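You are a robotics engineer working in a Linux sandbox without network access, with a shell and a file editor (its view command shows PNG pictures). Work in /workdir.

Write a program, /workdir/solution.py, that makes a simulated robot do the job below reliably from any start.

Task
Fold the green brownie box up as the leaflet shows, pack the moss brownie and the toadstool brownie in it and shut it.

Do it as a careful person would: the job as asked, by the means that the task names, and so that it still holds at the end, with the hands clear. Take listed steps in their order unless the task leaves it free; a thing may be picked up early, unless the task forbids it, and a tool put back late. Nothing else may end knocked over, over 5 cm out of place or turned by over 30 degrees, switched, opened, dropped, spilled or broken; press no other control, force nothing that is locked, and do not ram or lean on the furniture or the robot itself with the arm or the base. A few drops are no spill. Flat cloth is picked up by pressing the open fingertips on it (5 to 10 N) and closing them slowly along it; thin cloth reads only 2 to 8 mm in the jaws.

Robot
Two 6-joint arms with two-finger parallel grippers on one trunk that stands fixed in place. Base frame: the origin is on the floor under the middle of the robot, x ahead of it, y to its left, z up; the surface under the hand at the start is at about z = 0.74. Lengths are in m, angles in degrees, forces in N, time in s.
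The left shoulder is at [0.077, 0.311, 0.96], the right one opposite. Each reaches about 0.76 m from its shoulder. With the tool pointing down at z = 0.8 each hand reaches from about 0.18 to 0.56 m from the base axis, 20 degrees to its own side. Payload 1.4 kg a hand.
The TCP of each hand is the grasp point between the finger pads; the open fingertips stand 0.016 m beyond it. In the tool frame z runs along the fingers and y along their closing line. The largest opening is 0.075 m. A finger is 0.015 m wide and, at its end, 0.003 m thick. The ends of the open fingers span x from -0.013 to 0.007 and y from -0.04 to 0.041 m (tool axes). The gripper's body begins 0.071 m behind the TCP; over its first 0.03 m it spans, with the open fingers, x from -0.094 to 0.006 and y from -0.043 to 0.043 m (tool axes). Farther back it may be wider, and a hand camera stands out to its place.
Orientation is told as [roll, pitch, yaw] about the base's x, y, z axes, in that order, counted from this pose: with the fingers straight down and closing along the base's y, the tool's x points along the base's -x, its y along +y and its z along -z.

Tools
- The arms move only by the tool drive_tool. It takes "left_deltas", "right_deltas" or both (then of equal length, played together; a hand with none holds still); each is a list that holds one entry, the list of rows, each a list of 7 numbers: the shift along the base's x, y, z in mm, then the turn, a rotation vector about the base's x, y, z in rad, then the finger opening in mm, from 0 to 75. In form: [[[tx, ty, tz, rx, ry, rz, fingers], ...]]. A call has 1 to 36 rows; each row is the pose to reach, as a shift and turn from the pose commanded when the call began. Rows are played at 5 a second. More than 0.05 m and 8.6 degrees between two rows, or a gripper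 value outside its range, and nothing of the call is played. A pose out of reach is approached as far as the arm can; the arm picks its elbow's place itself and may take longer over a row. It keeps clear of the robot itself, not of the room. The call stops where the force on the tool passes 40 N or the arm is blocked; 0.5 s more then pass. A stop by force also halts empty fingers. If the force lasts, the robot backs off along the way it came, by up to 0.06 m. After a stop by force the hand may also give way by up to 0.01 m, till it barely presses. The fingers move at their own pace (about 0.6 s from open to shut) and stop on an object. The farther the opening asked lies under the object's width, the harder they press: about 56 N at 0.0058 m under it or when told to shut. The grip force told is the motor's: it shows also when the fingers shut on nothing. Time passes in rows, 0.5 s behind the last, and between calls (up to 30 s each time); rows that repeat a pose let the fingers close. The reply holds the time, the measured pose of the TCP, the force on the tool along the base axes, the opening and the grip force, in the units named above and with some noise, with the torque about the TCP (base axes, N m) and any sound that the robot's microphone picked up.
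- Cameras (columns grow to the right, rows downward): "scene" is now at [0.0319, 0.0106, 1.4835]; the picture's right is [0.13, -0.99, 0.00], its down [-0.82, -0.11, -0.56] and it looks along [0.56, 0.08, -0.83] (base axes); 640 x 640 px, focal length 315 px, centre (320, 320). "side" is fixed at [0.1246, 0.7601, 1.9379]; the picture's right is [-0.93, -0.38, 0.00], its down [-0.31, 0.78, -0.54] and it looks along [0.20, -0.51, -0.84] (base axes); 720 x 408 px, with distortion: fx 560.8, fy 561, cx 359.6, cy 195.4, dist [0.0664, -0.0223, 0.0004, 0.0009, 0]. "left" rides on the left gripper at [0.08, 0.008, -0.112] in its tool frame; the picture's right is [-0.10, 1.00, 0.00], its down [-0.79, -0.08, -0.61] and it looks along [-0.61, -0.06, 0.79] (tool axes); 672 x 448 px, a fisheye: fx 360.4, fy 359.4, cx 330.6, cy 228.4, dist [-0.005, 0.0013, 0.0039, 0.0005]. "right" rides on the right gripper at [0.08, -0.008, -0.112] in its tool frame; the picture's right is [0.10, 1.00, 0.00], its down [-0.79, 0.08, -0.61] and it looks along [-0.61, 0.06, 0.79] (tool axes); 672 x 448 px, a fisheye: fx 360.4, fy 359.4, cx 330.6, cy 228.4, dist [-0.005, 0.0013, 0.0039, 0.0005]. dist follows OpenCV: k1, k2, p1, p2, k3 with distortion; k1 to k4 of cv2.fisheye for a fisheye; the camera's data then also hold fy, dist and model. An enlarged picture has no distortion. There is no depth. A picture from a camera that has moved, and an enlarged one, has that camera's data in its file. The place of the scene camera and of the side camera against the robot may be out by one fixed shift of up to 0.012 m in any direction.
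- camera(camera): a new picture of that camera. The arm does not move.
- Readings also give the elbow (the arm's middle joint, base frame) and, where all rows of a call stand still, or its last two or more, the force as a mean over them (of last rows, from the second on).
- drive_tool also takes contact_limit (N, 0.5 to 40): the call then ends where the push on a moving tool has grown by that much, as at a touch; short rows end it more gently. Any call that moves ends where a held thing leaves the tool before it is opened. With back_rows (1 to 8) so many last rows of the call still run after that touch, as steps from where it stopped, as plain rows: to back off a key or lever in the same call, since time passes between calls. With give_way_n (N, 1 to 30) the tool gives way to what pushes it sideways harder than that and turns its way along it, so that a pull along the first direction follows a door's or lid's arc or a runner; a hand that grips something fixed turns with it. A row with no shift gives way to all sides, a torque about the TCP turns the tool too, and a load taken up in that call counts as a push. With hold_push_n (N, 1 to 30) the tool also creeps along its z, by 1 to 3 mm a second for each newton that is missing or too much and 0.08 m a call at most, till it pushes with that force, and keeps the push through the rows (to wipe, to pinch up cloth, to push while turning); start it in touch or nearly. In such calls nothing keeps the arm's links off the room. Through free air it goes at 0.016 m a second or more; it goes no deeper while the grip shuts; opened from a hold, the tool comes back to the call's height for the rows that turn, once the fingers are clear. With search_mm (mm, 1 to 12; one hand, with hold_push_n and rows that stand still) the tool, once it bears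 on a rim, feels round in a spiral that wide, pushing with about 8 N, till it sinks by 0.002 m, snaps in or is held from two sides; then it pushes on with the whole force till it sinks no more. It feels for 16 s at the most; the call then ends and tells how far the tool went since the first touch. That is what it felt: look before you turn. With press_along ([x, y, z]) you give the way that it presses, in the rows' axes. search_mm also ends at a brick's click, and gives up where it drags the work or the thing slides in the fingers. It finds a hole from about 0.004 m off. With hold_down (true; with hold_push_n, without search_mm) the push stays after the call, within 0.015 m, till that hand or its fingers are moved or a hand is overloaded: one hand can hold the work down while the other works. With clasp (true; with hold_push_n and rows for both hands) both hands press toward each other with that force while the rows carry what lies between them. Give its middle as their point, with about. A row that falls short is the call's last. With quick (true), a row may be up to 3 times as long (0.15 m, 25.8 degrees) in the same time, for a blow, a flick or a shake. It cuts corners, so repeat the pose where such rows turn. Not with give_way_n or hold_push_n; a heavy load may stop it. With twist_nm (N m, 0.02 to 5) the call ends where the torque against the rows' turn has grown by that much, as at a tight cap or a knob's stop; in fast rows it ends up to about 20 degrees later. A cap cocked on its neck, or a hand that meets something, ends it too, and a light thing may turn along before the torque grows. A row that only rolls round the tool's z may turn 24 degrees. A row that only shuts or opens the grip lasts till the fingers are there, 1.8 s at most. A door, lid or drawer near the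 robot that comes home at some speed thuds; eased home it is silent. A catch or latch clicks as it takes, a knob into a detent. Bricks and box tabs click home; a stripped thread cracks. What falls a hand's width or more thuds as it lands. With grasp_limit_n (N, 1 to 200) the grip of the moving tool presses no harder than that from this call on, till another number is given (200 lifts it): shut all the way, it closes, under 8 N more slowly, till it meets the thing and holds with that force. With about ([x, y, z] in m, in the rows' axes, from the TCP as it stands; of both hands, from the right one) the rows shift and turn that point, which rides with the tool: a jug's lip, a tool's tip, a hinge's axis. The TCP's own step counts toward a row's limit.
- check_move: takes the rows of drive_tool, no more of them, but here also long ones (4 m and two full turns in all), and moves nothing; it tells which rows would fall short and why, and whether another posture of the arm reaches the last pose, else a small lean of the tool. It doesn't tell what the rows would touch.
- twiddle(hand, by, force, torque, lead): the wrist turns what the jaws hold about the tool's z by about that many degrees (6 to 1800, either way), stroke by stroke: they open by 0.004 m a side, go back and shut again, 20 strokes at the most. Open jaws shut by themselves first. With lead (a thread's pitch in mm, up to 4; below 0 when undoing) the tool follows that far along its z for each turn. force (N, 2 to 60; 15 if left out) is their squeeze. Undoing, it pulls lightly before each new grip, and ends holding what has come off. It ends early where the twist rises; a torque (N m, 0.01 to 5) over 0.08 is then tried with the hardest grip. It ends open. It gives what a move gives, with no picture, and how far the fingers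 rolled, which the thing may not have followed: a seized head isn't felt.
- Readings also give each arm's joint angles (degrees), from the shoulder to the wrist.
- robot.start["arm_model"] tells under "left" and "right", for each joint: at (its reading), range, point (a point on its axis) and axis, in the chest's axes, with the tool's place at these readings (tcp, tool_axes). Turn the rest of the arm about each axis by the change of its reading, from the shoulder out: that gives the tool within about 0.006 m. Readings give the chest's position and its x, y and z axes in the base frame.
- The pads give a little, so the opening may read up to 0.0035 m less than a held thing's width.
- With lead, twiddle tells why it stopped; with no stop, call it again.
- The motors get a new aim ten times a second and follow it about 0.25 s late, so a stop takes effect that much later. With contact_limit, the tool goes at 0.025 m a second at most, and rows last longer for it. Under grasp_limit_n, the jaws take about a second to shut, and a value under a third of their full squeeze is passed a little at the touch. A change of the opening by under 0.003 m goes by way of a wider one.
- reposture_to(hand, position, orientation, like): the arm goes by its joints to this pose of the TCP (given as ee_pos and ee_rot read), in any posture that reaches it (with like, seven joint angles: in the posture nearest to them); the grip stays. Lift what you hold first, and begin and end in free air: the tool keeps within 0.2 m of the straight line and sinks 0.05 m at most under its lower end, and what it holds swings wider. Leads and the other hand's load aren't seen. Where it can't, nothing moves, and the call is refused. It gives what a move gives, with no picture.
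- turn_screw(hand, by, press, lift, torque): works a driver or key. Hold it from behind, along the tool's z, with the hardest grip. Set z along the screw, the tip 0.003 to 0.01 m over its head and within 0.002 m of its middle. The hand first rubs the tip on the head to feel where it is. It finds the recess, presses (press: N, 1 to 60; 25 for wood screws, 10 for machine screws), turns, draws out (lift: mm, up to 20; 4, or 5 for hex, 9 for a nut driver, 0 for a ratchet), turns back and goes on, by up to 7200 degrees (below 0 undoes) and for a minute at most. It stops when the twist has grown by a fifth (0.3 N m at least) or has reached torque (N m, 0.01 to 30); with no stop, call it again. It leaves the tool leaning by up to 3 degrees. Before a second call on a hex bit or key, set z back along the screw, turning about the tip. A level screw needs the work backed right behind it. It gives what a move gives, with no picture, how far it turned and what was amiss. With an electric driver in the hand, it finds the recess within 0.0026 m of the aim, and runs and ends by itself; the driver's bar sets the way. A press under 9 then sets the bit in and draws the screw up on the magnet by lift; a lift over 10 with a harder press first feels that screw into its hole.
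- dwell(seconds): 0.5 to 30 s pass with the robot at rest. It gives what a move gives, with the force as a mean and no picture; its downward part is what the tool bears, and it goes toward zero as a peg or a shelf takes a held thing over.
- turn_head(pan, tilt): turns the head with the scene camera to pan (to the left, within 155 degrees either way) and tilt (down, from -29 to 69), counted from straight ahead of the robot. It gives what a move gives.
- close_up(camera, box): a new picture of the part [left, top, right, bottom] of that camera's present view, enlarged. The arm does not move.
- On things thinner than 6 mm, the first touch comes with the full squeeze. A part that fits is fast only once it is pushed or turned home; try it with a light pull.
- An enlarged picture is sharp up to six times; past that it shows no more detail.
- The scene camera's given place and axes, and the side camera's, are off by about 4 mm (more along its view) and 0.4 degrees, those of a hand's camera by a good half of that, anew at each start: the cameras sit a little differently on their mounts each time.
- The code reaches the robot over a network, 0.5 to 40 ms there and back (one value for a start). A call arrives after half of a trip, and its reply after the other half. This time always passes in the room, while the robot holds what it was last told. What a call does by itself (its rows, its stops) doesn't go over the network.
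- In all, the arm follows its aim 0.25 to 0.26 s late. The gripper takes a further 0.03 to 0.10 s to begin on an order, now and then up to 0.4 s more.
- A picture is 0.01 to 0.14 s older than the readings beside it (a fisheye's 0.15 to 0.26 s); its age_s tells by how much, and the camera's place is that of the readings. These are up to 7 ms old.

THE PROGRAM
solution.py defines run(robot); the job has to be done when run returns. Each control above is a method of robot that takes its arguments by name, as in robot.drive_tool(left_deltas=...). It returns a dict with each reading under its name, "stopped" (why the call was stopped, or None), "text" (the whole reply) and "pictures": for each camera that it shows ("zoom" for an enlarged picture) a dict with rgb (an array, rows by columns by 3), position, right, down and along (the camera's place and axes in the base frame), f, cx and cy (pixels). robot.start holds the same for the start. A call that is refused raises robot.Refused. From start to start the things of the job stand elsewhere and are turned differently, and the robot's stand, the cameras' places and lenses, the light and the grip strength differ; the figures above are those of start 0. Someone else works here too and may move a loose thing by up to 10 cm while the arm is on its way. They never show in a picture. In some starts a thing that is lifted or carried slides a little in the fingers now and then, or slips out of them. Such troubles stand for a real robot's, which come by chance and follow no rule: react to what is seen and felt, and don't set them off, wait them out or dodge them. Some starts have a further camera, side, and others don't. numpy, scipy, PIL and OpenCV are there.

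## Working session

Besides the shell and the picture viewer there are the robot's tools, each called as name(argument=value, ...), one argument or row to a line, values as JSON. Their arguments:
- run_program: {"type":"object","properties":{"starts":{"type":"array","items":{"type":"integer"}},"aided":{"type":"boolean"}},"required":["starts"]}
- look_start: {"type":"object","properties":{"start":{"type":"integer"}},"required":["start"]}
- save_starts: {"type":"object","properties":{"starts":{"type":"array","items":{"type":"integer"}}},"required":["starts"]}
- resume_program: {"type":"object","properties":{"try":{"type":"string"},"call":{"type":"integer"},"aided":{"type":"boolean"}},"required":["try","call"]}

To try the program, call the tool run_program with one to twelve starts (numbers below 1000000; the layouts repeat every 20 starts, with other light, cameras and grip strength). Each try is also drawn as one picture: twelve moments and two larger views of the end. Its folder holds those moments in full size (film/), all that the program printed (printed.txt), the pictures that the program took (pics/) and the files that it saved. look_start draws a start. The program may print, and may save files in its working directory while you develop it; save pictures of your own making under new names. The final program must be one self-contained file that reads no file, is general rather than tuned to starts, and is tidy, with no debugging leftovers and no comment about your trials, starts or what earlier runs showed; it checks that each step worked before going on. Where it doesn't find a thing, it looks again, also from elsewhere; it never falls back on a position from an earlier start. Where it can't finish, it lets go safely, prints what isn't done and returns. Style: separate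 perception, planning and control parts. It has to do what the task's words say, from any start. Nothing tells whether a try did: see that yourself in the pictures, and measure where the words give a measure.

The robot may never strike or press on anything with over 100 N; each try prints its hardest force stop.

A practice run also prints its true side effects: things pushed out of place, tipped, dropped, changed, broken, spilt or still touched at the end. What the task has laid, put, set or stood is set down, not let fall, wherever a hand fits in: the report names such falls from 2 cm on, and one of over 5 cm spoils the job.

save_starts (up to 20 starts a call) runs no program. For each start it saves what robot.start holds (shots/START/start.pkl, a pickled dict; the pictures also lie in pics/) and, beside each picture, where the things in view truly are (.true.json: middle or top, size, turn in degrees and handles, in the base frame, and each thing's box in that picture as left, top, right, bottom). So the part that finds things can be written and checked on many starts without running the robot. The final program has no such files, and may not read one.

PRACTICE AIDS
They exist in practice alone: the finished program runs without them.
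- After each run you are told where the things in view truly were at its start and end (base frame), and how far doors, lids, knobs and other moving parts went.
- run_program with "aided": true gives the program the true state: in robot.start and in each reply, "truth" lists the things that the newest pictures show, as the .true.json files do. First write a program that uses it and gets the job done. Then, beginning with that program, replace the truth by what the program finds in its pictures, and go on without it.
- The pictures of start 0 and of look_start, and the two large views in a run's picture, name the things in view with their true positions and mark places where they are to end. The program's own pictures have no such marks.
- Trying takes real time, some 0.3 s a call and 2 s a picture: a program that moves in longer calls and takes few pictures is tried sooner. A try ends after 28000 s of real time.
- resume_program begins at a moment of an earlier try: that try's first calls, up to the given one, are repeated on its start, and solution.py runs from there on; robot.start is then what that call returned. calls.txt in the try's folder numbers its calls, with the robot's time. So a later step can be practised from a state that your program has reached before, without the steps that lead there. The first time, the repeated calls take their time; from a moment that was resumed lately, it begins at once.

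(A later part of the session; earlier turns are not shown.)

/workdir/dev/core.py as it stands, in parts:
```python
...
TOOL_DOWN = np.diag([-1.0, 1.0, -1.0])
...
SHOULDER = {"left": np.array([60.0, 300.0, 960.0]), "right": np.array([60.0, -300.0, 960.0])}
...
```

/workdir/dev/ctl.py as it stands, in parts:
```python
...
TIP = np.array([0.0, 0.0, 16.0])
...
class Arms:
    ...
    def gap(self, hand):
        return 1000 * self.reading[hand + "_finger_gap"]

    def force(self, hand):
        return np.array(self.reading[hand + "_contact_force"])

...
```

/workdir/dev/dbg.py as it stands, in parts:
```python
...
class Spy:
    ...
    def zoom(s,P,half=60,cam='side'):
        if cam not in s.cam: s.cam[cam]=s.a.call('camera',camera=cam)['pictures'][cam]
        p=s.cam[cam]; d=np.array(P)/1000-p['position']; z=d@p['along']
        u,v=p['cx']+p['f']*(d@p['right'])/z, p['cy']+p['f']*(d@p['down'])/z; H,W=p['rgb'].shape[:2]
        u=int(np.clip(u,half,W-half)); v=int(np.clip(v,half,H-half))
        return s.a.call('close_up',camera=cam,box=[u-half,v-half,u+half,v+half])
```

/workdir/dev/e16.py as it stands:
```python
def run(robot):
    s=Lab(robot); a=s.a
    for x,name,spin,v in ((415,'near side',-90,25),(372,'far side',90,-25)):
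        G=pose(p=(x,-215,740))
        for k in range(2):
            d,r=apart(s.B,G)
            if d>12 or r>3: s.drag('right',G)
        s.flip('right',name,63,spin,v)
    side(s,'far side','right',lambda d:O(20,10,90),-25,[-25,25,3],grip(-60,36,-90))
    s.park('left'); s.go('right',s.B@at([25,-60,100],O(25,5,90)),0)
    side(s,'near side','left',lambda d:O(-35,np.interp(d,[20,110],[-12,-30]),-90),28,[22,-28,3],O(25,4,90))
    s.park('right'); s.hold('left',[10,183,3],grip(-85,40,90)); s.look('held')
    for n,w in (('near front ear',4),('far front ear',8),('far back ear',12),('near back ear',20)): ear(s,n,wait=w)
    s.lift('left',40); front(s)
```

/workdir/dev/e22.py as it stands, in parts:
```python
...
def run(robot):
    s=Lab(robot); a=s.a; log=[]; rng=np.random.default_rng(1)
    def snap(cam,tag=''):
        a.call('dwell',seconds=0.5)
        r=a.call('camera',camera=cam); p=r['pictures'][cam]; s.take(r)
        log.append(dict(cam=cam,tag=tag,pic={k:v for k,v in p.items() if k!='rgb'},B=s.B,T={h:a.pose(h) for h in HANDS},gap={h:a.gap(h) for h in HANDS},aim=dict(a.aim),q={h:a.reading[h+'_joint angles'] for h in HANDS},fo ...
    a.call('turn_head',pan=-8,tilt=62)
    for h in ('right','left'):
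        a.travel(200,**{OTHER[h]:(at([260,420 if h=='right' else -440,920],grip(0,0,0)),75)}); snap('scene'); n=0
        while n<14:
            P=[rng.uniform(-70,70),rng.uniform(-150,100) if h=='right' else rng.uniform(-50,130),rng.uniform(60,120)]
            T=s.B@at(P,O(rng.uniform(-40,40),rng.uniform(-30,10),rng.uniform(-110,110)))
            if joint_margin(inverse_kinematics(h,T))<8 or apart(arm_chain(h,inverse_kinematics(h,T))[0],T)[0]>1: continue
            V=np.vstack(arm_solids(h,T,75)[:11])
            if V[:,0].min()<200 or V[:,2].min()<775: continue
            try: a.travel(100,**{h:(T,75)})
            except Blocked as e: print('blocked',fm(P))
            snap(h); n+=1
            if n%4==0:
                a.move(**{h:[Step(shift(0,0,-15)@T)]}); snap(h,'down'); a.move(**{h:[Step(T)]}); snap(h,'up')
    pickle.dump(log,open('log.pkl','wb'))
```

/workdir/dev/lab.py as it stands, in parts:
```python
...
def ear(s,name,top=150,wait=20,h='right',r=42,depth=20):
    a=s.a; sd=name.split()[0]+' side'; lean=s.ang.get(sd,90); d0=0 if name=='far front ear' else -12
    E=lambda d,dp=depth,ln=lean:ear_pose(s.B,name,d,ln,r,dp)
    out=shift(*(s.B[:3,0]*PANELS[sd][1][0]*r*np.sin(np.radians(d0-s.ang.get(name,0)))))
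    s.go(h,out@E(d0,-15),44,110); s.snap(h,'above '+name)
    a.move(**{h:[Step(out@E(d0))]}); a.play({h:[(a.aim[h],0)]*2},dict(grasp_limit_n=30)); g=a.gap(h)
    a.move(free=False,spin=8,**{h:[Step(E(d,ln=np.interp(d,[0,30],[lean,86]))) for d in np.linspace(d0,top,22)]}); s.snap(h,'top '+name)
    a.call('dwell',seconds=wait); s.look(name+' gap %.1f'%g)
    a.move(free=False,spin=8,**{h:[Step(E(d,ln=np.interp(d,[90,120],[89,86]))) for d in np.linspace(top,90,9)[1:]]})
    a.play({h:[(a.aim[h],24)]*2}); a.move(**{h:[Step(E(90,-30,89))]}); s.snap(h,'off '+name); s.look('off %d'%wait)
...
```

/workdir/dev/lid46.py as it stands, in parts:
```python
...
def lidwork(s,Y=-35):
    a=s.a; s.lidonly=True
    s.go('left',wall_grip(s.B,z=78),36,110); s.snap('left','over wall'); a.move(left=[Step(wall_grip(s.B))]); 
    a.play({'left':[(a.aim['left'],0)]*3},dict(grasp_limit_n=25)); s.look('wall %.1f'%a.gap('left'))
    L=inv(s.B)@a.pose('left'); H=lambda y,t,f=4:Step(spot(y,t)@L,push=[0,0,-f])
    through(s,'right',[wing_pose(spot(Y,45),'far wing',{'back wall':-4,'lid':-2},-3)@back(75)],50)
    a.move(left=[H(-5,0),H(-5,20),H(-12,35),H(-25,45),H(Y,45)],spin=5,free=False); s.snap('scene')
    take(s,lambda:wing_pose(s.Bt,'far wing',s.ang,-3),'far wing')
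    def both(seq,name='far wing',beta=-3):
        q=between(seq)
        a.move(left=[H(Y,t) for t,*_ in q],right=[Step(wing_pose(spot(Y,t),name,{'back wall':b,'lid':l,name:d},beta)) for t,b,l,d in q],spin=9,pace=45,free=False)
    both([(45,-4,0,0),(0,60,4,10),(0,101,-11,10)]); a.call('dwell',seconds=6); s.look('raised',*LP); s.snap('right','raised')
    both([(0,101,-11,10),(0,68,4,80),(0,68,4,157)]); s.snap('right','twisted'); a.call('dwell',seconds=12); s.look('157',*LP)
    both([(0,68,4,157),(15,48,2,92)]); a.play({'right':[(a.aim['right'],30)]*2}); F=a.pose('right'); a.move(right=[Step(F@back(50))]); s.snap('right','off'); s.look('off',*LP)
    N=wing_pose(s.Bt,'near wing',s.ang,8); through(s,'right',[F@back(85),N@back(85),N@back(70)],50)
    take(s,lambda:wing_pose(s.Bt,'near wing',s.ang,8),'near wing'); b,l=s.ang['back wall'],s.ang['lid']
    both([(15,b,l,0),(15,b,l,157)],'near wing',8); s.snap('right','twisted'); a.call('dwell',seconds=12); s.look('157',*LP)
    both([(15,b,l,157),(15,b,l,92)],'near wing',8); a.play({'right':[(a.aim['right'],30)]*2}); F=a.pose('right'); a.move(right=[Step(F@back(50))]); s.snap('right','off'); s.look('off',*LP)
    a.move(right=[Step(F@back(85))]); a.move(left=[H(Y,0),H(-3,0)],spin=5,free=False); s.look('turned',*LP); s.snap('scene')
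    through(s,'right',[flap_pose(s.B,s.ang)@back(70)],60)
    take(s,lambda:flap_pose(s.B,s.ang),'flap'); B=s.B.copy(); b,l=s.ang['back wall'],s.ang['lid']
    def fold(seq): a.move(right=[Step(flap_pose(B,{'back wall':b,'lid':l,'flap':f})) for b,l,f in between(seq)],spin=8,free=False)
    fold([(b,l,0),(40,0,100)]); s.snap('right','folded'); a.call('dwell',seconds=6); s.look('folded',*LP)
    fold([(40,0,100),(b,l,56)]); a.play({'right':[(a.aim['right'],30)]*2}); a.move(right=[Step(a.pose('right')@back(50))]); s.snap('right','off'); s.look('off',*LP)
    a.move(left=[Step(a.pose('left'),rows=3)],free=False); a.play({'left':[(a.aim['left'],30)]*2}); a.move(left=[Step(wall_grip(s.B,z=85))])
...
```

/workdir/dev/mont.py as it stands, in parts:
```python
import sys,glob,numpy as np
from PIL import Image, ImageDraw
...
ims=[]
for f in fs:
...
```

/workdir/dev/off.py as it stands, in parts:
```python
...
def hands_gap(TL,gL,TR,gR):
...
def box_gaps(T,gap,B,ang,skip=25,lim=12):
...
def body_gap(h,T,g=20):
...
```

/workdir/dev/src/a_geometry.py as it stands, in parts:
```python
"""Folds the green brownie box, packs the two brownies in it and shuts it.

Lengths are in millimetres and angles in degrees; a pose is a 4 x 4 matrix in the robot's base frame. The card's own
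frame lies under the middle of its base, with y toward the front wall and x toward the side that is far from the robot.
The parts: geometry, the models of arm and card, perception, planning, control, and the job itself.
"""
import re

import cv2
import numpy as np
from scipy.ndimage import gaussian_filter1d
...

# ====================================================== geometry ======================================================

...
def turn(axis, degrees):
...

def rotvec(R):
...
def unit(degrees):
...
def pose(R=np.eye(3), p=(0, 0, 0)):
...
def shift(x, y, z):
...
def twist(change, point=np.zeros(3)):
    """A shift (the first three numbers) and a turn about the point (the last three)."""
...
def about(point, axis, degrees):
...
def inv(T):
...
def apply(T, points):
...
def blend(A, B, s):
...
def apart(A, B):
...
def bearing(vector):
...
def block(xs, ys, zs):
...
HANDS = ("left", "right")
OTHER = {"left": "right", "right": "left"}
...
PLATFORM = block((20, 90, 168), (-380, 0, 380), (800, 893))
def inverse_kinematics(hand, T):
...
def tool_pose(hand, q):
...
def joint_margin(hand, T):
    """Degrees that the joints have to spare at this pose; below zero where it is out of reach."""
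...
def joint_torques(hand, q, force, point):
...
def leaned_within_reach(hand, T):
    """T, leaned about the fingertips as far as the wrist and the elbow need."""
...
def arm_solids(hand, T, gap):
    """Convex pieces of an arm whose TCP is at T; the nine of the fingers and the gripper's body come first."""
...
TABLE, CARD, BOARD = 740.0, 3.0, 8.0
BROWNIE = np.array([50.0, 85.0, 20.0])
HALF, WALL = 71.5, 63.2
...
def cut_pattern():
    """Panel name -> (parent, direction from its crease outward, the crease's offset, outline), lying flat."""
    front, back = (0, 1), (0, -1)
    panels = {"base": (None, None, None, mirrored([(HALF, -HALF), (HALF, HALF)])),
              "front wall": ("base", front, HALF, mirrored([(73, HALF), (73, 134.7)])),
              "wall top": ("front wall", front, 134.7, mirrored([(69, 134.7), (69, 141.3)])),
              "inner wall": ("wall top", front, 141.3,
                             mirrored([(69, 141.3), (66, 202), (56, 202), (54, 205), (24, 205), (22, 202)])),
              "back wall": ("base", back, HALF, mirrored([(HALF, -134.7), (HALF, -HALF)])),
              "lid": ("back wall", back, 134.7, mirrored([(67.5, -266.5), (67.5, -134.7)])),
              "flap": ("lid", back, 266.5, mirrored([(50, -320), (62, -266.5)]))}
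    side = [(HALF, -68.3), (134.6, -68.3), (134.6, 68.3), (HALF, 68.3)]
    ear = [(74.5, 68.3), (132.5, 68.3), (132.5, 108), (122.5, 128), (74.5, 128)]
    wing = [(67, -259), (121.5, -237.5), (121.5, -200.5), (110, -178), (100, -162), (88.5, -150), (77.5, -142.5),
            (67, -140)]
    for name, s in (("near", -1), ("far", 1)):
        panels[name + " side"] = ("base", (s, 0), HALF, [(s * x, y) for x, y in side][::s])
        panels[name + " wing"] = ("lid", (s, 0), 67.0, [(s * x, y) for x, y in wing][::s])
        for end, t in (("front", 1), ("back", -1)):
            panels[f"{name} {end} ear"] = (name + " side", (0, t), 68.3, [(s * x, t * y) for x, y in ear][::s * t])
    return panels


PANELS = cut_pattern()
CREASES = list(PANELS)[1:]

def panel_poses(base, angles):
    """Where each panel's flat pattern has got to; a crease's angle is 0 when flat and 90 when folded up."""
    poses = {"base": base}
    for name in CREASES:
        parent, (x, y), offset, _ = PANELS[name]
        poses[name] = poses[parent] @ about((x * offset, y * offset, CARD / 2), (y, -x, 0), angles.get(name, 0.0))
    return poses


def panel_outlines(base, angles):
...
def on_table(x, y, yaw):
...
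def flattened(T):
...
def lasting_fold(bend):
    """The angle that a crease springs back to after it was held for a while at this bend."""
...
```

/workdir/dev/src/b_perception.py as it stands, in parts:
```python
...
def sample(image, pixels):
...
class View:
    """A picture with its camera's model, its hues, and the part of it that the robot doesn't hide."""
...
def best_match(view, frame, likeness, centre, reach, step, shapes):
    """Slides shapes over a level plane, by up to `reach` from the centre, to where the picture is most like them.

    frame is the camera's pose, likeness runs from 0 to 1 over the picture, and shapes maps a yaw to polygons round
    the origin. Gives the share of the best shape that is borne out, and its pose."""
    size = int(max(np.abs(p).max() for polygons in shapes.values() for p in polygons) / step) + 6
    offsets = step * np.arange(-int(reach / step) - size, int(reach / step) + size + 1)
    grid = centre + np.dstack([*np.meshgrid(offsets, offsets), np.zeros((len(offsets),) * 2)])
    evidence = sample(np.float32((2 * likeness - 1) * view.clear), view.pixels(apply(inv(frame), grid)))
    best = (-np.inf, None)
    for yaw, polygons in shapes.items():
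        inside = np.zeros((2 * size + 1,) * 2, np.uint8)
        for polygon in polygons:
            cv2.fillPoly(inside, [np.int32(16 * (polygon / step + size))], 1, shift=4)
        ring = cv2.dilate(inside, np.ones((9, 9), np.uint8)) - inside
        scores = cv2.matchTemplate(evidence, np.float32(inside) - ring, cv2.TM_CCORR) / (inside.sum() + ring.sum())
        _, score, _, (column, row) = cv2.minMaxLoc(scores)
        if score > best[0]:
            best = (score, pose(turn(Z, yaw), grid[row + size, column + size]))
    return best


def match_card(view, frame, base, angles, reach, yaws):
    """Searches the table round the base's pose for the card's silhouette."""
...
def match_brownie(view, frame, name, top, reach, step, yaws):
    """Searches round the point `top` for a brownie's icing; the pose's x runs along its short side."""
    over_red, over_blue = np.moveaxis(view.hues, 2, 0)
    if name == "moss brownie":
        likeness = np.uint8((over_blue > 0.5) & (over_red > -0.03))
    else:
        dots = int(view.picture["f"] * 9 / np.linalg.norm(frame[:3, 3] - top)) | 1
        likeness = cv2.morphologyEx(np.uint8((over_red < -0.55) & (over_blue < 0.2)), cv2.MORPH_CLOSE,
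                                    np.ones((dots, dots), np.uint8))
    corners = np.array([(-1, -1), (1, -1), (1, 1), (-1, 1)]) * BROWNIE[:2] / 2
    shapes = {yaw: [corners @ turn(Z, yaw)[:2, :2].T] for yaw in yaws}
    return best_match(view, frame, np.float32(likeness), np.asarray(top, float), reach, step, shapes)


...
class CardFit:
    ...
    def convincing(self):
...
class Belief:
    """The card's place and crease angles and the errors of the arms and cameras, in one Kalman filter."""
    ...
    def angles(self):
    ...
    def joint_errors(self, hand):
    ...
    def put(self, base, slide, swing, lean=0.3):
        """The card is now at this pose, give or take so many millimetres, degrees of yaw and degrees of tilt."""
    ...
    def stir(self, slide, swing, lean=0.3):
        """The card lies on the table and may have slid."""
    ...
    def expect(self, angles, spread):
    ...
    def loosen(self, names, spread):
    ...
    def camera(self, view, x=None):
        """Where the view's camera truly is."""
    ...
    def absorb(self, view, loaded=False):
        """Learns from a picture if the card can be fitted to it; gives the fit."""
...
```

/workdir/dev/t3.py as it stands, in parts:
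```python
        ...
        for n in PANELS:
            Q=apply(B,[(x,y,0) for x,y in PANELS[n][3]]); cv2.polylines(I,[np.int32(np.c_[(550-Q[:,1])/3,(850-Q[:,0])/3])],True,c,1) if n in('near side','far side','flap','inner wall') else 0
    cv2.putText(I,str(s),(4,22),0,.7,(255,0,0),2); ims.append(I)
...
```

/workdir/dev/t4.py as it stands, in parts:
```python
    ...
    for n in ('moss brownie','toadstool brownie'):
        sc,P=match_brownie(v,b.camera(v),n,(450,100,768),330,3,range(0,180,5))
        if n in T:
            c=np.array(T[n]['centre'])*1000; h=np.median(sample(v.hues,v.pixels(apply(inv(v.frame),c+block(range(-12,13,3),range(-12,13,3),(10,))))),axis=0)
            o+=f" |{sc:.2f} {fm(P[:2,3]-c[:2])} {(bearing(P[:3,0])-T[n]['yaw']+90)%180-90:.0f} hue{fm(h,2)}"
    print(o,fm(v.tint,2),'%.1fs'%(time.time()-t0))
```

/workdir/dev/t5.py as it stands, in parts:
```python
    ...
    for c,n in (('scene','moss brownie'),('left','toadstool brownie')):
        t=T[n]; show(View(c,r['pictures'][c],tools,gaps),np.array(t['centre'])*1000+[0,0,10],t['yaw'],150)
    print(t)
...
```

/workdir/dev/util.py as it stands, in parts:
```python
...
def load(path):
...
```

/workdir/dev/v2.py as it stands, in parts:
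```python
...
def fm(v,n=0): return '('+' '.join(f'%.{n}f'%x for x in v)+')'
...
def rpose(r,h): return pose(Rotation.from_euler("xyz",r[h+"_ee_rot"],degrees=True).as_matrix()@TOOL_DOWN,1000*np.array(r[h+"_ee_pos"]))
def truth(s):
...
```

View /workdir/tmp/m.png

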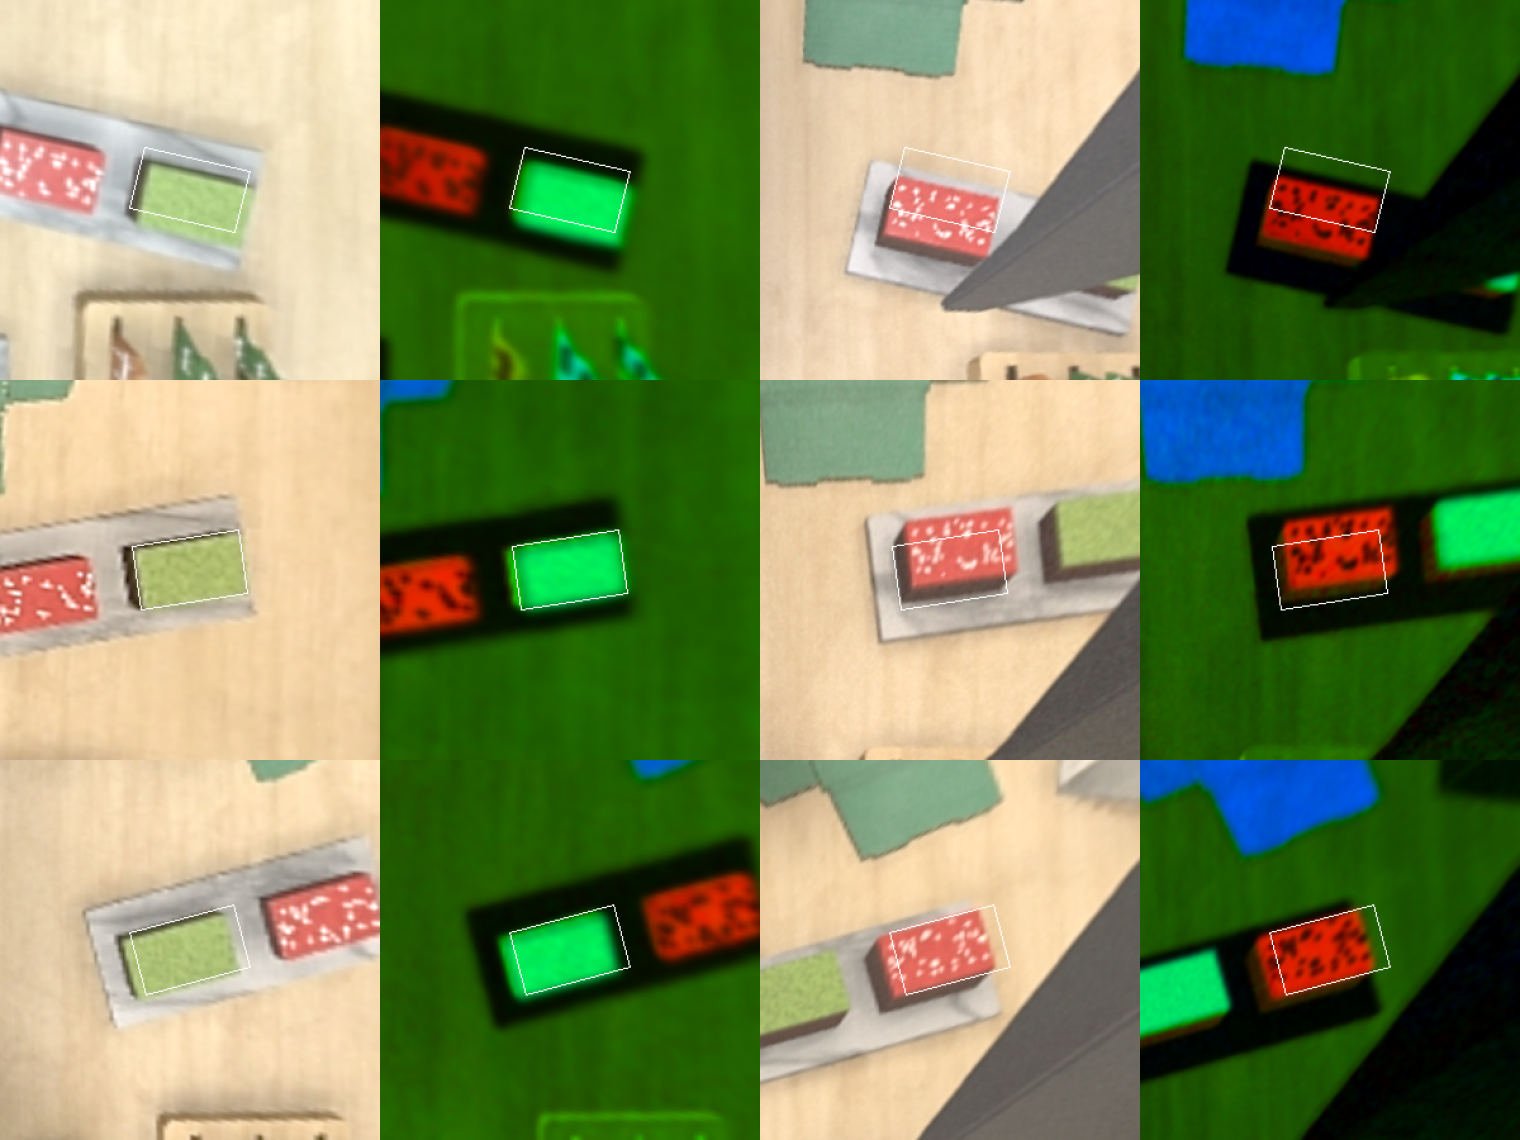

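```bash
cd /workdir/dev; python3 - <<'EOF'
s=open('src/b_perception.py').read()
a=s.index("        inside = np.zeros((2 * size + 1,) * 2, np.uint8)"); b=s.index("        _, score, _, (column, row)")
s=s[:a]+'''        fine = np.zeros((8 * size + 4,) * 2, np.uint8)
        for polygon in polygons:
            cv2.fillPoly(fine, [np.int32(64 * (polygon / step + size) + 24)], 1, shift=4)
        inside, grown = (cv2.resize(np.float32(m), None, fx=0.25, fy=0.25, interpolation=cv2.INTER_AREA)
                         for m in (fine, cv2.distanceTransform(1 - fine, cv2.DIST_L2, 5) < 14))
        scores = cv2.matchTemplate(evidence, 2 * inside - grown, cv2.TM_CCORR) / grown.sum()
'''+s[b:]
a=s.index('''        likeness = np.uint8((over_blue > 0.5)'''); b=s.index("    corners = np.array([(-1, -1)")
s=s[:a]+'''        likeness = np.clip((over_blue - 0.28) / 0.2, 0, 1) * np.clip(1 - np.abs(over_red - 0.13) / 0.2, 0, 0.5) * 2
    else:
        dots = int(view.picture["f"] * 9 / np.linalg.norm(frame[:3, 3] - top)) | 1
        likeness = cv2.morphologyEx(np.clip((-over_red - 0.35) / 0.25, 0, 1) * (over_blue < 0.3), cv2.MORPH_CLOSE,
                                    cv2.getStructuringElement(cv2.MORPH_ELLIPSE, (dots, dots)))
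'''+s[b:]
s=s.replace("np.float32(likeness), np.asarray(top","likeness, np.asarray(top")
open('src/b_perception.py','w').write(s)
EOF
sed -i "s/ hue{fm(h,2)}//; s/range(0,180,5)/range(0,180,3)/" t4.py; python3 t4.py | sed 's/s:.*l:[^|]*//'
```

```text
0 0.78 (8 2) |0.84 (4 -3) 2 |0.74 (2 -1) 2 (0.06 -0.05) 1.6s
1 0.51 (9 1) |0.78 (-9 -5) 2 |0.74 (-12 -4) 2 (-0.02 0.05) 1.4s
2 0.59 (7 1) |0.80 (2 0) 3 |0.55 (-1 0) 3 (-0.06 0.07) 1.5s
3 0.52 (11 1) |0.77 (-1 0) 1 |0.22 (-58 -351) -5 (-0.07 0.08) 1.4s
4 0.54 (11 1) |0.83 (3 -7) -2 |0.78 (0 -5) 1 (-0.02 0.03) 1.5s
5 0.83 (13 1) |0.86 (-2 3) -1 |0.65 (-2 3) 2 (0.06 -0.05) 1.7s
6 0.65 (9 0) |0.83 (-11 -3) 0 |0.80 (-13 -4) 0 (-0.04 -0.01) 1.7s
7 0.35 (7 1) |0.58 (-3 -3) -3 |0.37 (-3 -4) 3 (-0.03 0.01) 1.5s
8 0.48 (12 2) |0.85 (-8 0) 0 |0.77 (-10 0) 0 (-0.01 0.01) 1.6s
9 0.75 (15 2) |0.87 (-6 4) -1 |0.78 (-7 6) -1 (-0.02 -0.04) 1.5s
10 0.42 (14 1) |0.84 (-7 0) -1 |0.70 (-4 0) -1 (-0.04 0.03) 1.4s
11 0.59 (16 1) |0.83 (2 -3) 1 |0.79 (-1 0) 1 (-0.03 -0.00) 1.6s
12 0.50 (9 1) |0.84 (-6 -1) 2 |0.47 (-5 0) -1 (-0.02 0.02) 1.5s
13 0.53 (7 3) |0.82 (4 -6) -2 |0.75 (4 -6) -2 (-0.04 0.02) 1.5s
14 0.54 (5 2) |0.23 (-11 -1) -1 |0.41 (-1 -2) 2 (-0.03 0.03) 1.4s
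15 0.70 (4 0) |0.83 (-3 -2) 0 |0.80 (-2 -2) 0 (-0.06 0.06) 1.4s
16 0.65 (12 1) |0.71 (-12 -2) 4 |0.80 (-13 -1) 1 (-0.00 -0.00) 1.5s
17 0.72 (15 1) |0.84 (-1 -2) 1 |0.78 (-1 -4) 1 (-0.01 0.02) 1.4s
18 0.54 (4 1) |0.86 (3 -7) 0 |0.76 (2 -6) 0 (-0.05 0.01) 1.4s
19 0.65 (5 2) |0.79 (-5 4) -2 |0.69 (-5 0) -2 (0.02 -0.00) 1.2s
```

```bash
cd /workdir
cut -c1-150 runs/046_start13/printed.txt | tail -14; python3 dev/mont.py 046_start13 zoom,left 4 420 474 520; cd dev; cat > t6.py <<'EOF'
from v2 import *
def at(P,R,local=TIP): return pose(R,np.array(P,float)-R@np.array(local,float))
for s in range(20):
    T=truth(s); o=f'{s}'
    for n in ('moss brownie','toadstool brownie'):
        if n not in T: o+=' ?'; continue
        t=T[n]; c=np.array(t['centre'])*1000-[0,0,10]; C=pose(turn(Z,t['yaw']),c)
        if C[:3,1]@(SHOULDER['left']-c)<0: C=C@pose(turn(Z,180))
        m=lambda t,r:min(joint_margin('left',shift(0,0,z)@C@at([0,10,8],turn(Y,r)@turn(X,-t)@turn(Z,-90)@TOOL_DOWN)) for z in (0,40))
        ok=[(abs(r)*3+t,t,r) for t in range(18,60,2) for r in range(-20,21,4) if m(t,r)>6]
        o+=f' {fm(c[:2])} yaw{bearing(C[:3,1]):.0f} {min(ok)[1:] if ok else None}'
    print(o)
EOF
python3 t6.py
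```

```text
128 push 90 45 box(417 -99 741)y1t0 bw=90 l=38 f=56 nw=92 fw=92 L (-5 4 3) R (-1 -4 -1)
130 push 90 59 box(417 -99 741)y1t0 bw=90 l=59 f=55 nw=92 fw=92 L (-5 4 4) R (5 -4 1)
134 front box(417 -99 741)y1t0 bw=90 l=60 f=55 nw=92 fw=92 L (4 -1 -4) R (6 -4 1)
138 flap 66 118 (-8 62 124) box(417 -98 741)y2t0 bw=90 l=59 f=57 nw=92 fw=92 L (-5 4 5) R (6 -3 0)
141 flap 60 108 (-9 55 114) box(417 -98 741)y2t0 bw=90 l=60 f=79 nw=92 fw=92 L (-4 5 5) R (6 -3 -0)
144 flap 54 100 (-10 48 108) box(417 -99 741)y2t0 bw=90 l=62 f=97 nw=92 fw=92 L (-4 9 6) R (5 -3 0)
147 flap 54 88 (-11 47 101) box(417 -102 741)y3t0 bw=90 l=64 f=101 nw=92 fw=92 L (-5 8 7) R (5 -3 0)
150 flap 54 74 (-14 51 79) box(416 -104 741)y4t0 bw=86 l=75 f=96 nw=92 fw=92 L (0 4 6) R (4 -1 -0)
153 let go box(416 -104 741)y4t0 bw=86 l=75 f=96 nw=92 fw=92 L (4 -2 -6) R (4 -2 -1)
157 press box(416 -104 741)y4t0 bw=88 l=84 f=94 nw=92 fw=92 L (1 -1 4) R (4 -2 -2)
159 press box(416 -105 741)y4t0 bw=88 l=89 f=90 nw=92 fw=92 L (-2 4 23) R (4 -2 -1)
162 held box(416 -106 741)y4t0 bw=88 l=89 f=90 nw=92 fw=92 L (-3 5 21) R (0 2 -3)
164 free box(416 -106 741)y4t0 bw=88 l=88 f=92 nw=92 fw=92 L (-0 0 -4) R (1 0 -2)
168 end box(416 -106 741)y4t0 bw=88 l=88 f=92 nw=92 fw=92 L (5 -0 0) R (4 -1 1)
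runs/046_start13 18
0 (554 136) yaw157 (18, 0) (664 89) yaw157 (34, 0)
1 (402 192) yaw157 (18, 0) (513 146) yaw157 (18, 0)
2 (259 208) yaw177 (18, 0) (379 202) yaw177 (18, 0)
3 (385 184) yaw-169 (18, 0) (502 208) yaw-169 (18, 0)
4 (345 155) yaw161 (18, 0) (459 117) yaw161 (18, 0)
5 (467 325) yaw-167 (18, 0) (350 298) yaw-167 (18, 0)
6 (554 151) yaw150 (18, 0) (658 92) yaw150 (32, 0)
7 (417 313) yaw-162 (18, 0) (303 275) yaw-162 (18, 0)
8 (344 172) yaw165 (18, 0) (460 142) yaw165 (18, 0)
9 (369 96) yaw169 (18, 0) (487 73) yaw169 (18, 0)
10 (508 193) yaw-179 (18, 0) (388 190) yaw-179 (18, 0)
11 (406 136) yaw179 (18, 0) (526 133) yaw179 (18, 0)
12 (465 263) yaw163 (18, 0) (350 298) yaw163 (18, 0)
13 (452 139) yaw-178 (18, 0) (572 142) yaw-178 (18, 0)
14 (425 257) yaw-170 (18, 0) (307 237) yaw-170 (18, 0)
15 (519 138) yaw171 (18, 0) (401 156) yaw171 (18, 0)
16 (576 132) yaw-175 (18, 0) (457 122) yaw-175 (18, 0)
17 (553 45) yaw83 (18, -4) (568 164) yaw83 (18, 0)
18 (597 188) yaw174 (18, 0) (478 199) yaw174 (18, 0)
19 (554 114) yaw-163 (18, 0) (440 79) yaw-163 (18, 0)
```

View /workdir/tmp/m.png

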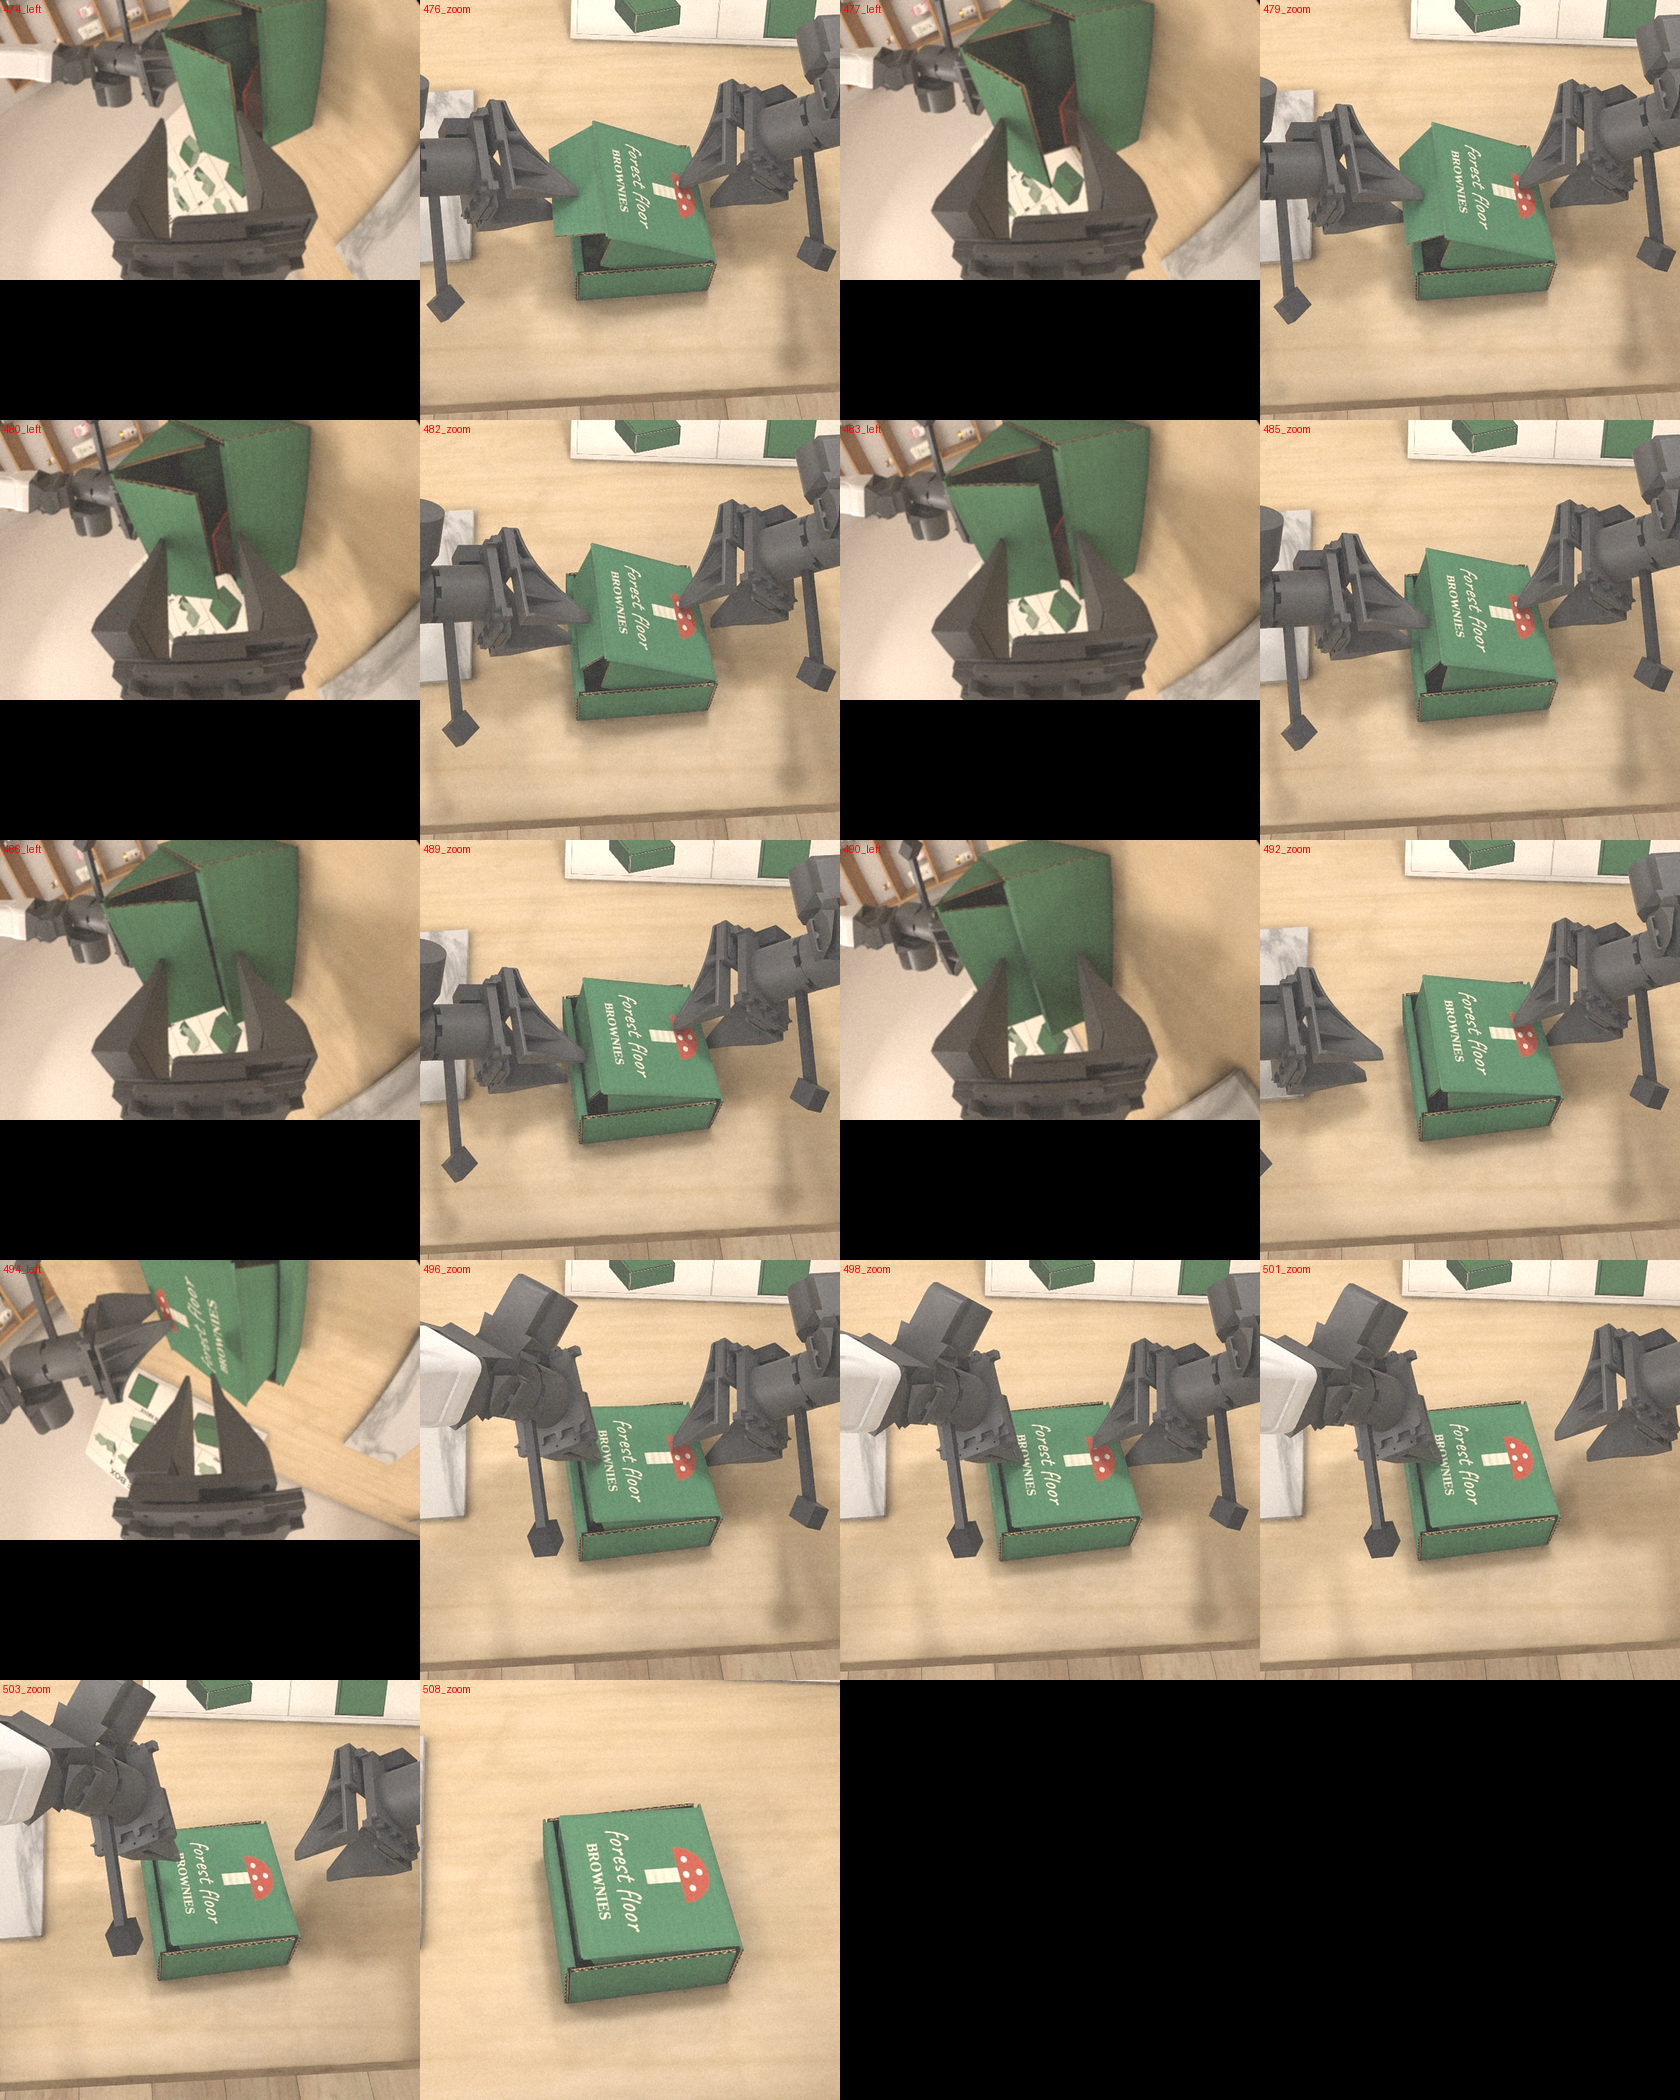

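```bash
cd /workdir/dev; cat >> src/b_perception.py <<'EOF'


class Eyes:
    """Takes pictures and keeps the belief up to date with them."""
    HEAD = dict(pan=-3, tilt=62)
    TABLE_MIDDLE = on_table(430, -50, 0)

    def __init__(self, arms, belief):
        self.arms, self.belief, self.overview = arms, belief, None

    def _view(self, camera, picture, tint=None):
        return View(camera, picture, {h: self.arms.read(h) for h in HANDS}, {h: self.arms.gap(h) for h in HANDS}, tint)

    def view(self, camera):
        return self._view(camera, self.arms.call("camera", camera=camera)["pictures"][camera])

    def face(self, pan=0):
        """Turns the head, so far from its usual place, and takes the whole scene."""
        self.arms.call("turn_head", pan=self.HEAD["pan"] + pan, tilt=self.HEAD["tilt"])
        self.arms.wait(0.5)
        self.overview = self.view("scene")
        return self.overview

    def close_up(self, points, margin=22):
        pixels = self.overview.pixels(apply(inv(self.overview.frame), points))
        size = np.array(self.overview.green.shape[::-1])
        half = min(max(60, np.ptp(pixels, axis=0).max() / 2 + margin), size.min() / 2)
        middle = np.clip((pixels.min(0) + pixels.max(0)) / 2, half, size - half)
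        box = [int(edge) for edge in (*middle - half, *middle + half)]
        reply = self.arms.call("close_up", camera="scene", box=box)
        return self._view("scene", reply["pictures"]["zoom"], self.overview.tint)

    def look(self, *cameras):
        """Measures the card with these cameras; if it isn't where it should be, searches for it."""
        self.arms.wait(0.5)  # a picture is older than the readings beside it
        views = [self.close_up(np.vstack(panel_outlines(self.belief.base, self.belief.angles))) if camera == "scene"
                 else self.view(camera) for camera in cameras]
        if self._absorb(views):
            return
        if self.belief.base[2, 2] > 0.99 and self._search(self.view("scene"), self.belief.base, 140, range(-40, 41, 4)):
            self._absorb(views)
        else:
            raise Stumble("the card isn't where it should be")

    def _absorb(self, views):
        fits = [self.belief.absorb(view, view.tool is not None and self.arms.loaded(view.camera)) for view in views]
        return any(fit.convincing() for fit in fits)

    def _search(self, view, near, reach, yaws):
        share, base = match_card(view, self.belief.camera(view), near, self.belief.angles, reach, yaws)
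        if share < 0.2:
            return False
        self.belief.put(base, 10, 4)
        return self._absorb([self.close_up(np.vstack(panel_outlines(base, self.belief.angles)))])

    def find_card(self):
        """Searches the whole table, with the hands out of the way."""
        for pan in (0, -25, 25):
            if self._search(self.face(pan), self.TABLE_MIDDLE, 350, range(-180, 180, 4)):
                return self.face() if pan else None
        raise Stumble("the card isn't to be seen")

    def find_brownie(self, name):
        """Searches the whole table; gives the pose of the middle of the brownie's underside."""
        top = self.TABLE_MIDDLE[:3, 3] + [0, 120, BOARD + BROWNIE[2]]
        for pan in (0, 30, -25):
            view = self.face(pan)
            share, found = match_brownie(view, self.belief.camera(view), name, top, 400, 4, range(0, 180, 10))
            found = self.measure_brownie(self.close_up(found[None, :3, 3]), name, found) if share > 0.25 else None
            if found is not None:
                break
        if pan:
            self.face()
        if found is None:
            raise Stumble(f"the {name} isn't to be seen")
        return found

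    def measure_brownie(self, view, name, near, reach=40):
        """The brownie's pose from a close picture, or None; it lies on the board, in the tray or on the table."""
        frame, yaw = self.belief.camera(view), bearing(near[:3, 0])
        share, found = match_brownie(view, frame, name, [*near[:2, 3], TABLE + BOARD + BROWNIE[2]], reach, 2,
                                     yaw + np.arange(-30, 31, 5))
        around = apply(found, block((-37, 37), range(-30, 31, 5), (-BROWNIE[2],)))
        pixels = view.pixels(apply(inv(frame), around))
        over_red, over_blue = sample(view.hues, pixels)[sample(view.clear, pixels) > 0].T
        if share < 0.3 or not len(over_red):
            return None
        grey = np.mean((np.abs(over_red) < 0.08) & (np.abs(over_blue) < 0.12))
        ground = TABLE + (CARD if in_tray(self.belief.base, found) else BOARD if grey > 0.3 else 0)
        _, found = match_brownie(view, frame, name, [*found[:2, 3], ground + BROWNIE[2]], 14, 1,
                                 bearing(found[:3, 0]) + np.arange(-4, 4.1))
        return shift(0, 0, -BROWNIE[2]) @ found
EOF
python3 - <<'EOF'
s=open('src/a_geometry.py').read()
s=s.replace('''# ====================================================== geometry''','''
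class Stumble(Exception):
    """A move or a step didn't come out as it should."""


# ====================================================== geometry''')
s+='''

def in_tray(base, T):
    return np.abs(apply(inv(base), T[:3, 3])[:2]).max() < HALF
'''
open('src/a_geometry.py','w').write(s)
EOF
cat > src/c_planning.py <<'EOF'


# ====================================================== planning ======================================================
# Poses of the tool in the card's frame, unless a base is given.

BLANK_SPOTS = {"near side": on_table(408, -215, -6), "far side": on_table(372, -215, 0)}
TRAY_SPOT, TRAY_YAW, WING_YAW = (400, -110), -3, -35


class Step:
    """A pose to pass, with the jaws' opening and the force that the tool's point `at` is to put on the work."""

    def __init__(self, T, gap=None, push=(0, 0, 0), at=TIP, rows=1):
        self.T, self.gap, self.push, self.at, self.rows = T, gap, np.asarray(push, float), np.asarray(at, float), rows

    def placed(self, base):
        return Step(base @ self.T, self.gap, base[:3, :3] @ self.push, self.at, self.rows)


def at(point, R, local=TIP):
    """The pose with orientation R that has the tool's point `local` at `point`."""
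    return pose(R, np.asarray(point, float) - R @ np.asarray(local, float))


def pad_at(point, R, toward, gap):
    """Likewise for the tip of the finger that lies toward the given direction."""
    return at(point, R, TIP + np.sign(R[:, 1] @ toward) * gap / 2 * Y)


def aimed(azimuth, tilt, spin):
    """Fingers tilted from straight down toward an azimuth, and spun about their own axis."""
    return turn(Z, azimuth) @ turn(Y, -tilt) @ turn(Z, spin) @ TOOL_DOWN


def leaning(about_x, about_y, spin=0):
    return turn(Y, about_y) @ turn(X, about_x) @ turn(Z, spin) @ TOOL_DOWN


def tool_axes(across, along):
    return np.column_stack([across, np.cross(along, across), along])


def lifted(T, height):
    return shift(0, 0, height) @ T


def backed(T, distance):
    return T @ shift(0, 0, -distance)


def between(states, step=6):
    """States filled in between the given ones, without the first."""
    return np.vstack([np.linspace(a, b, int(np.abs(np.subtract(b, a)).max() / step) + 2)[1:]
                      for a, b in zip(states, states[1:])])


def comfortable(hand, T):
    """Whether the arm reaches this pose with room to spare and clear of the robot's platform."""
    points = np.vstack(arm_solids(hand, T, 75)[:11])
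    return joint_margin(hand, T) > 6 and (points - PLATFORM.max(0))[:, ::2].max(1).min() > 30


def parked(hand):
    return at([270, 430 if hand == "left" else -450, 920], TOOL_DOWN)


def tray_at(yaw, tilt):
    """The tray at its work spot, tipped forward over its front edge."""
    return on_table(*TRAY_SPOT, yaw) @ about([0, HALF + CARD / 2, 0], X, -tilt)


def blank_presser(base, goal):
    """Both open fingertips on the blank, where the right arm can follow it to the goal."""
    midway = blend(base, goal, 0.5)
    options = []
    for tilt in (0, 10, 20, 30):
        for point in ((0, -30, CARD), (45, -30, CARD), (-25, -100, CARD), (25, -100, CARD)):
            azimuth = bearing(apply(midway, point) - SHOULDER["right"]) - bearing(midway[:3, 0])
            options.append(at(point, aimed(azimuth, tilt, 0)))
    return max(options, key=lambda T: sum(comfortable("right", lifted(B @ T, z)) for B in (base, goal) for z in (0, 40)))


def side_pinch(name, height):
    """Open jaws astride a flat side, the outer tip on the table; gives the pose and that tip in the tool's frame."""
    outward = PANELS[name][1][0]
    R = turn(Z, 90 - 90 * outward) @ turn(Y, 5) @ turn(Z, 90 * outward) @ TOOL_DOWN
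    outer = TIP + np.sign(R[0, 1] * outward) * 37.5 * Y
    return at([outward * (HALF + WALL + 5), -25, height], R, outer), outer


SIDE_PUSHER = {"far side": "right", "near side": "left"}
BASE_HOLD = {"left": at([-25, 25, CARD], aimed(-60, 36, -90)), "right": at([22, -28, CARD], leaning(25, 4, 90))}
WALL_HOLD = at([10, 183, CARD], aimed(-85, 40, 90))


def side_pusher(name, angle, radius=50, force=0):
    """One finger's pad behind a side that stands at this angle."""
    outward, (c, s) = PANELS[name][1][0], unit(angle)
    if name == "far side":
        R, y = leaning(20, 10, 90), -25
    else:
        R, y = leaning(-35, np.interp(angle, [20, 110], [-12, -30]), -90), 28
    gap = np.interp(angle, [30, 90], [75, 28])
    T = pad_at([outward * (HALF + radius * c), y, radius * s + 2.5], R, outward * X, gap)
    return Step(T, gap, force * np.array([-outward * s, 0, c]))


def ear_grip(name, side_angle, ear_angle, depth=20, facing=None):
    """Jaws over an ear's upper edge, turned as for the ear's angle `facing` if that is given."""
    side, (_, end) = PANELS[name][:2]
    outward = PANELS[side][1][0]
    flat = at([outward * (132.5 - depth), end * 110, CARD / 2], tool_axes(outward * end * Y, -outward * X))
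    T, turned = (panel_poses(np.eye(4), {side: side_angle, name: angle})[name] @ flat
                 for angle in (ear_angle, ear_angle if facing is None else facing))
    return at(apply(T, TIP), turned[:3, :3])


def side_grip(depth):
    """Jaws over the upper edge of the near side, which stands upright."""
    return at([-HALF, -25, WALL + CARD / 2 - depth], leaning(25, 0, 90))


def wall_roller(wall, roll, lean, gap=0, x=10, force=0):
    """A fingertip behind the inner wall: `wall` is the front wall's angle, `roll` that of the two creases above it."""
    heading = wall + roll
    crease = np.array([HALF, CARD / 2]) + WALL * unit(wall) + 6.6 * unit(wall + roll / 2)
    point = crease + 61 * unit(heading) - 19 * unit(max(heading, 103 - lean)) + 4 * unit(heading - 90)
    return Step(pad_at([x, *point], leaning(-lean, -25), -Y, gap), gap, [0, *force * unit(heading + 90)])


WALL_ROLL = [(90, 50, 45, 45), (91, 70, 41, 60), (91, 90, 35, 62), (91, 105, 30, 57), (91, 120, 24, 51),
             (91, 135, 18, 44), (91, 150, 12, 34)]


def wall_grip(height, y=68.3):
    """Jaws astride the rolled front wall."""
    return at([-10, y, height], leaning(0, -18))


def wing_grip(name, angles):
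    """Jaws on a wing's free end."""
    outward, (c, s) = PANELS[name][1][0], unit(-3 if name == "far wing" else 8)
    R = tool_axes(-np.array([outward * c, s, 0]), np.array([-outward * s, c, 0]))
    return panel_poses(np.eye(4), angles)[name] @ at([outward * 111, -236, CARD / 2], R)


def flap_grip(angles):
    c, s = unit(20)
    return panel_poses(np.eye(4), angles)["flap"] @ at([0, -294.5, CARD / 2], tool_axes([-c, s, 0], [s, c, 0]))


def brownie_grip(brownie, tilt, roll=0):
    """Jaws on a brownie's long sides, leaning toward its +y end."""
    return brownie @ at([0, 10, 7], leaning(-tilt, roll, -90))


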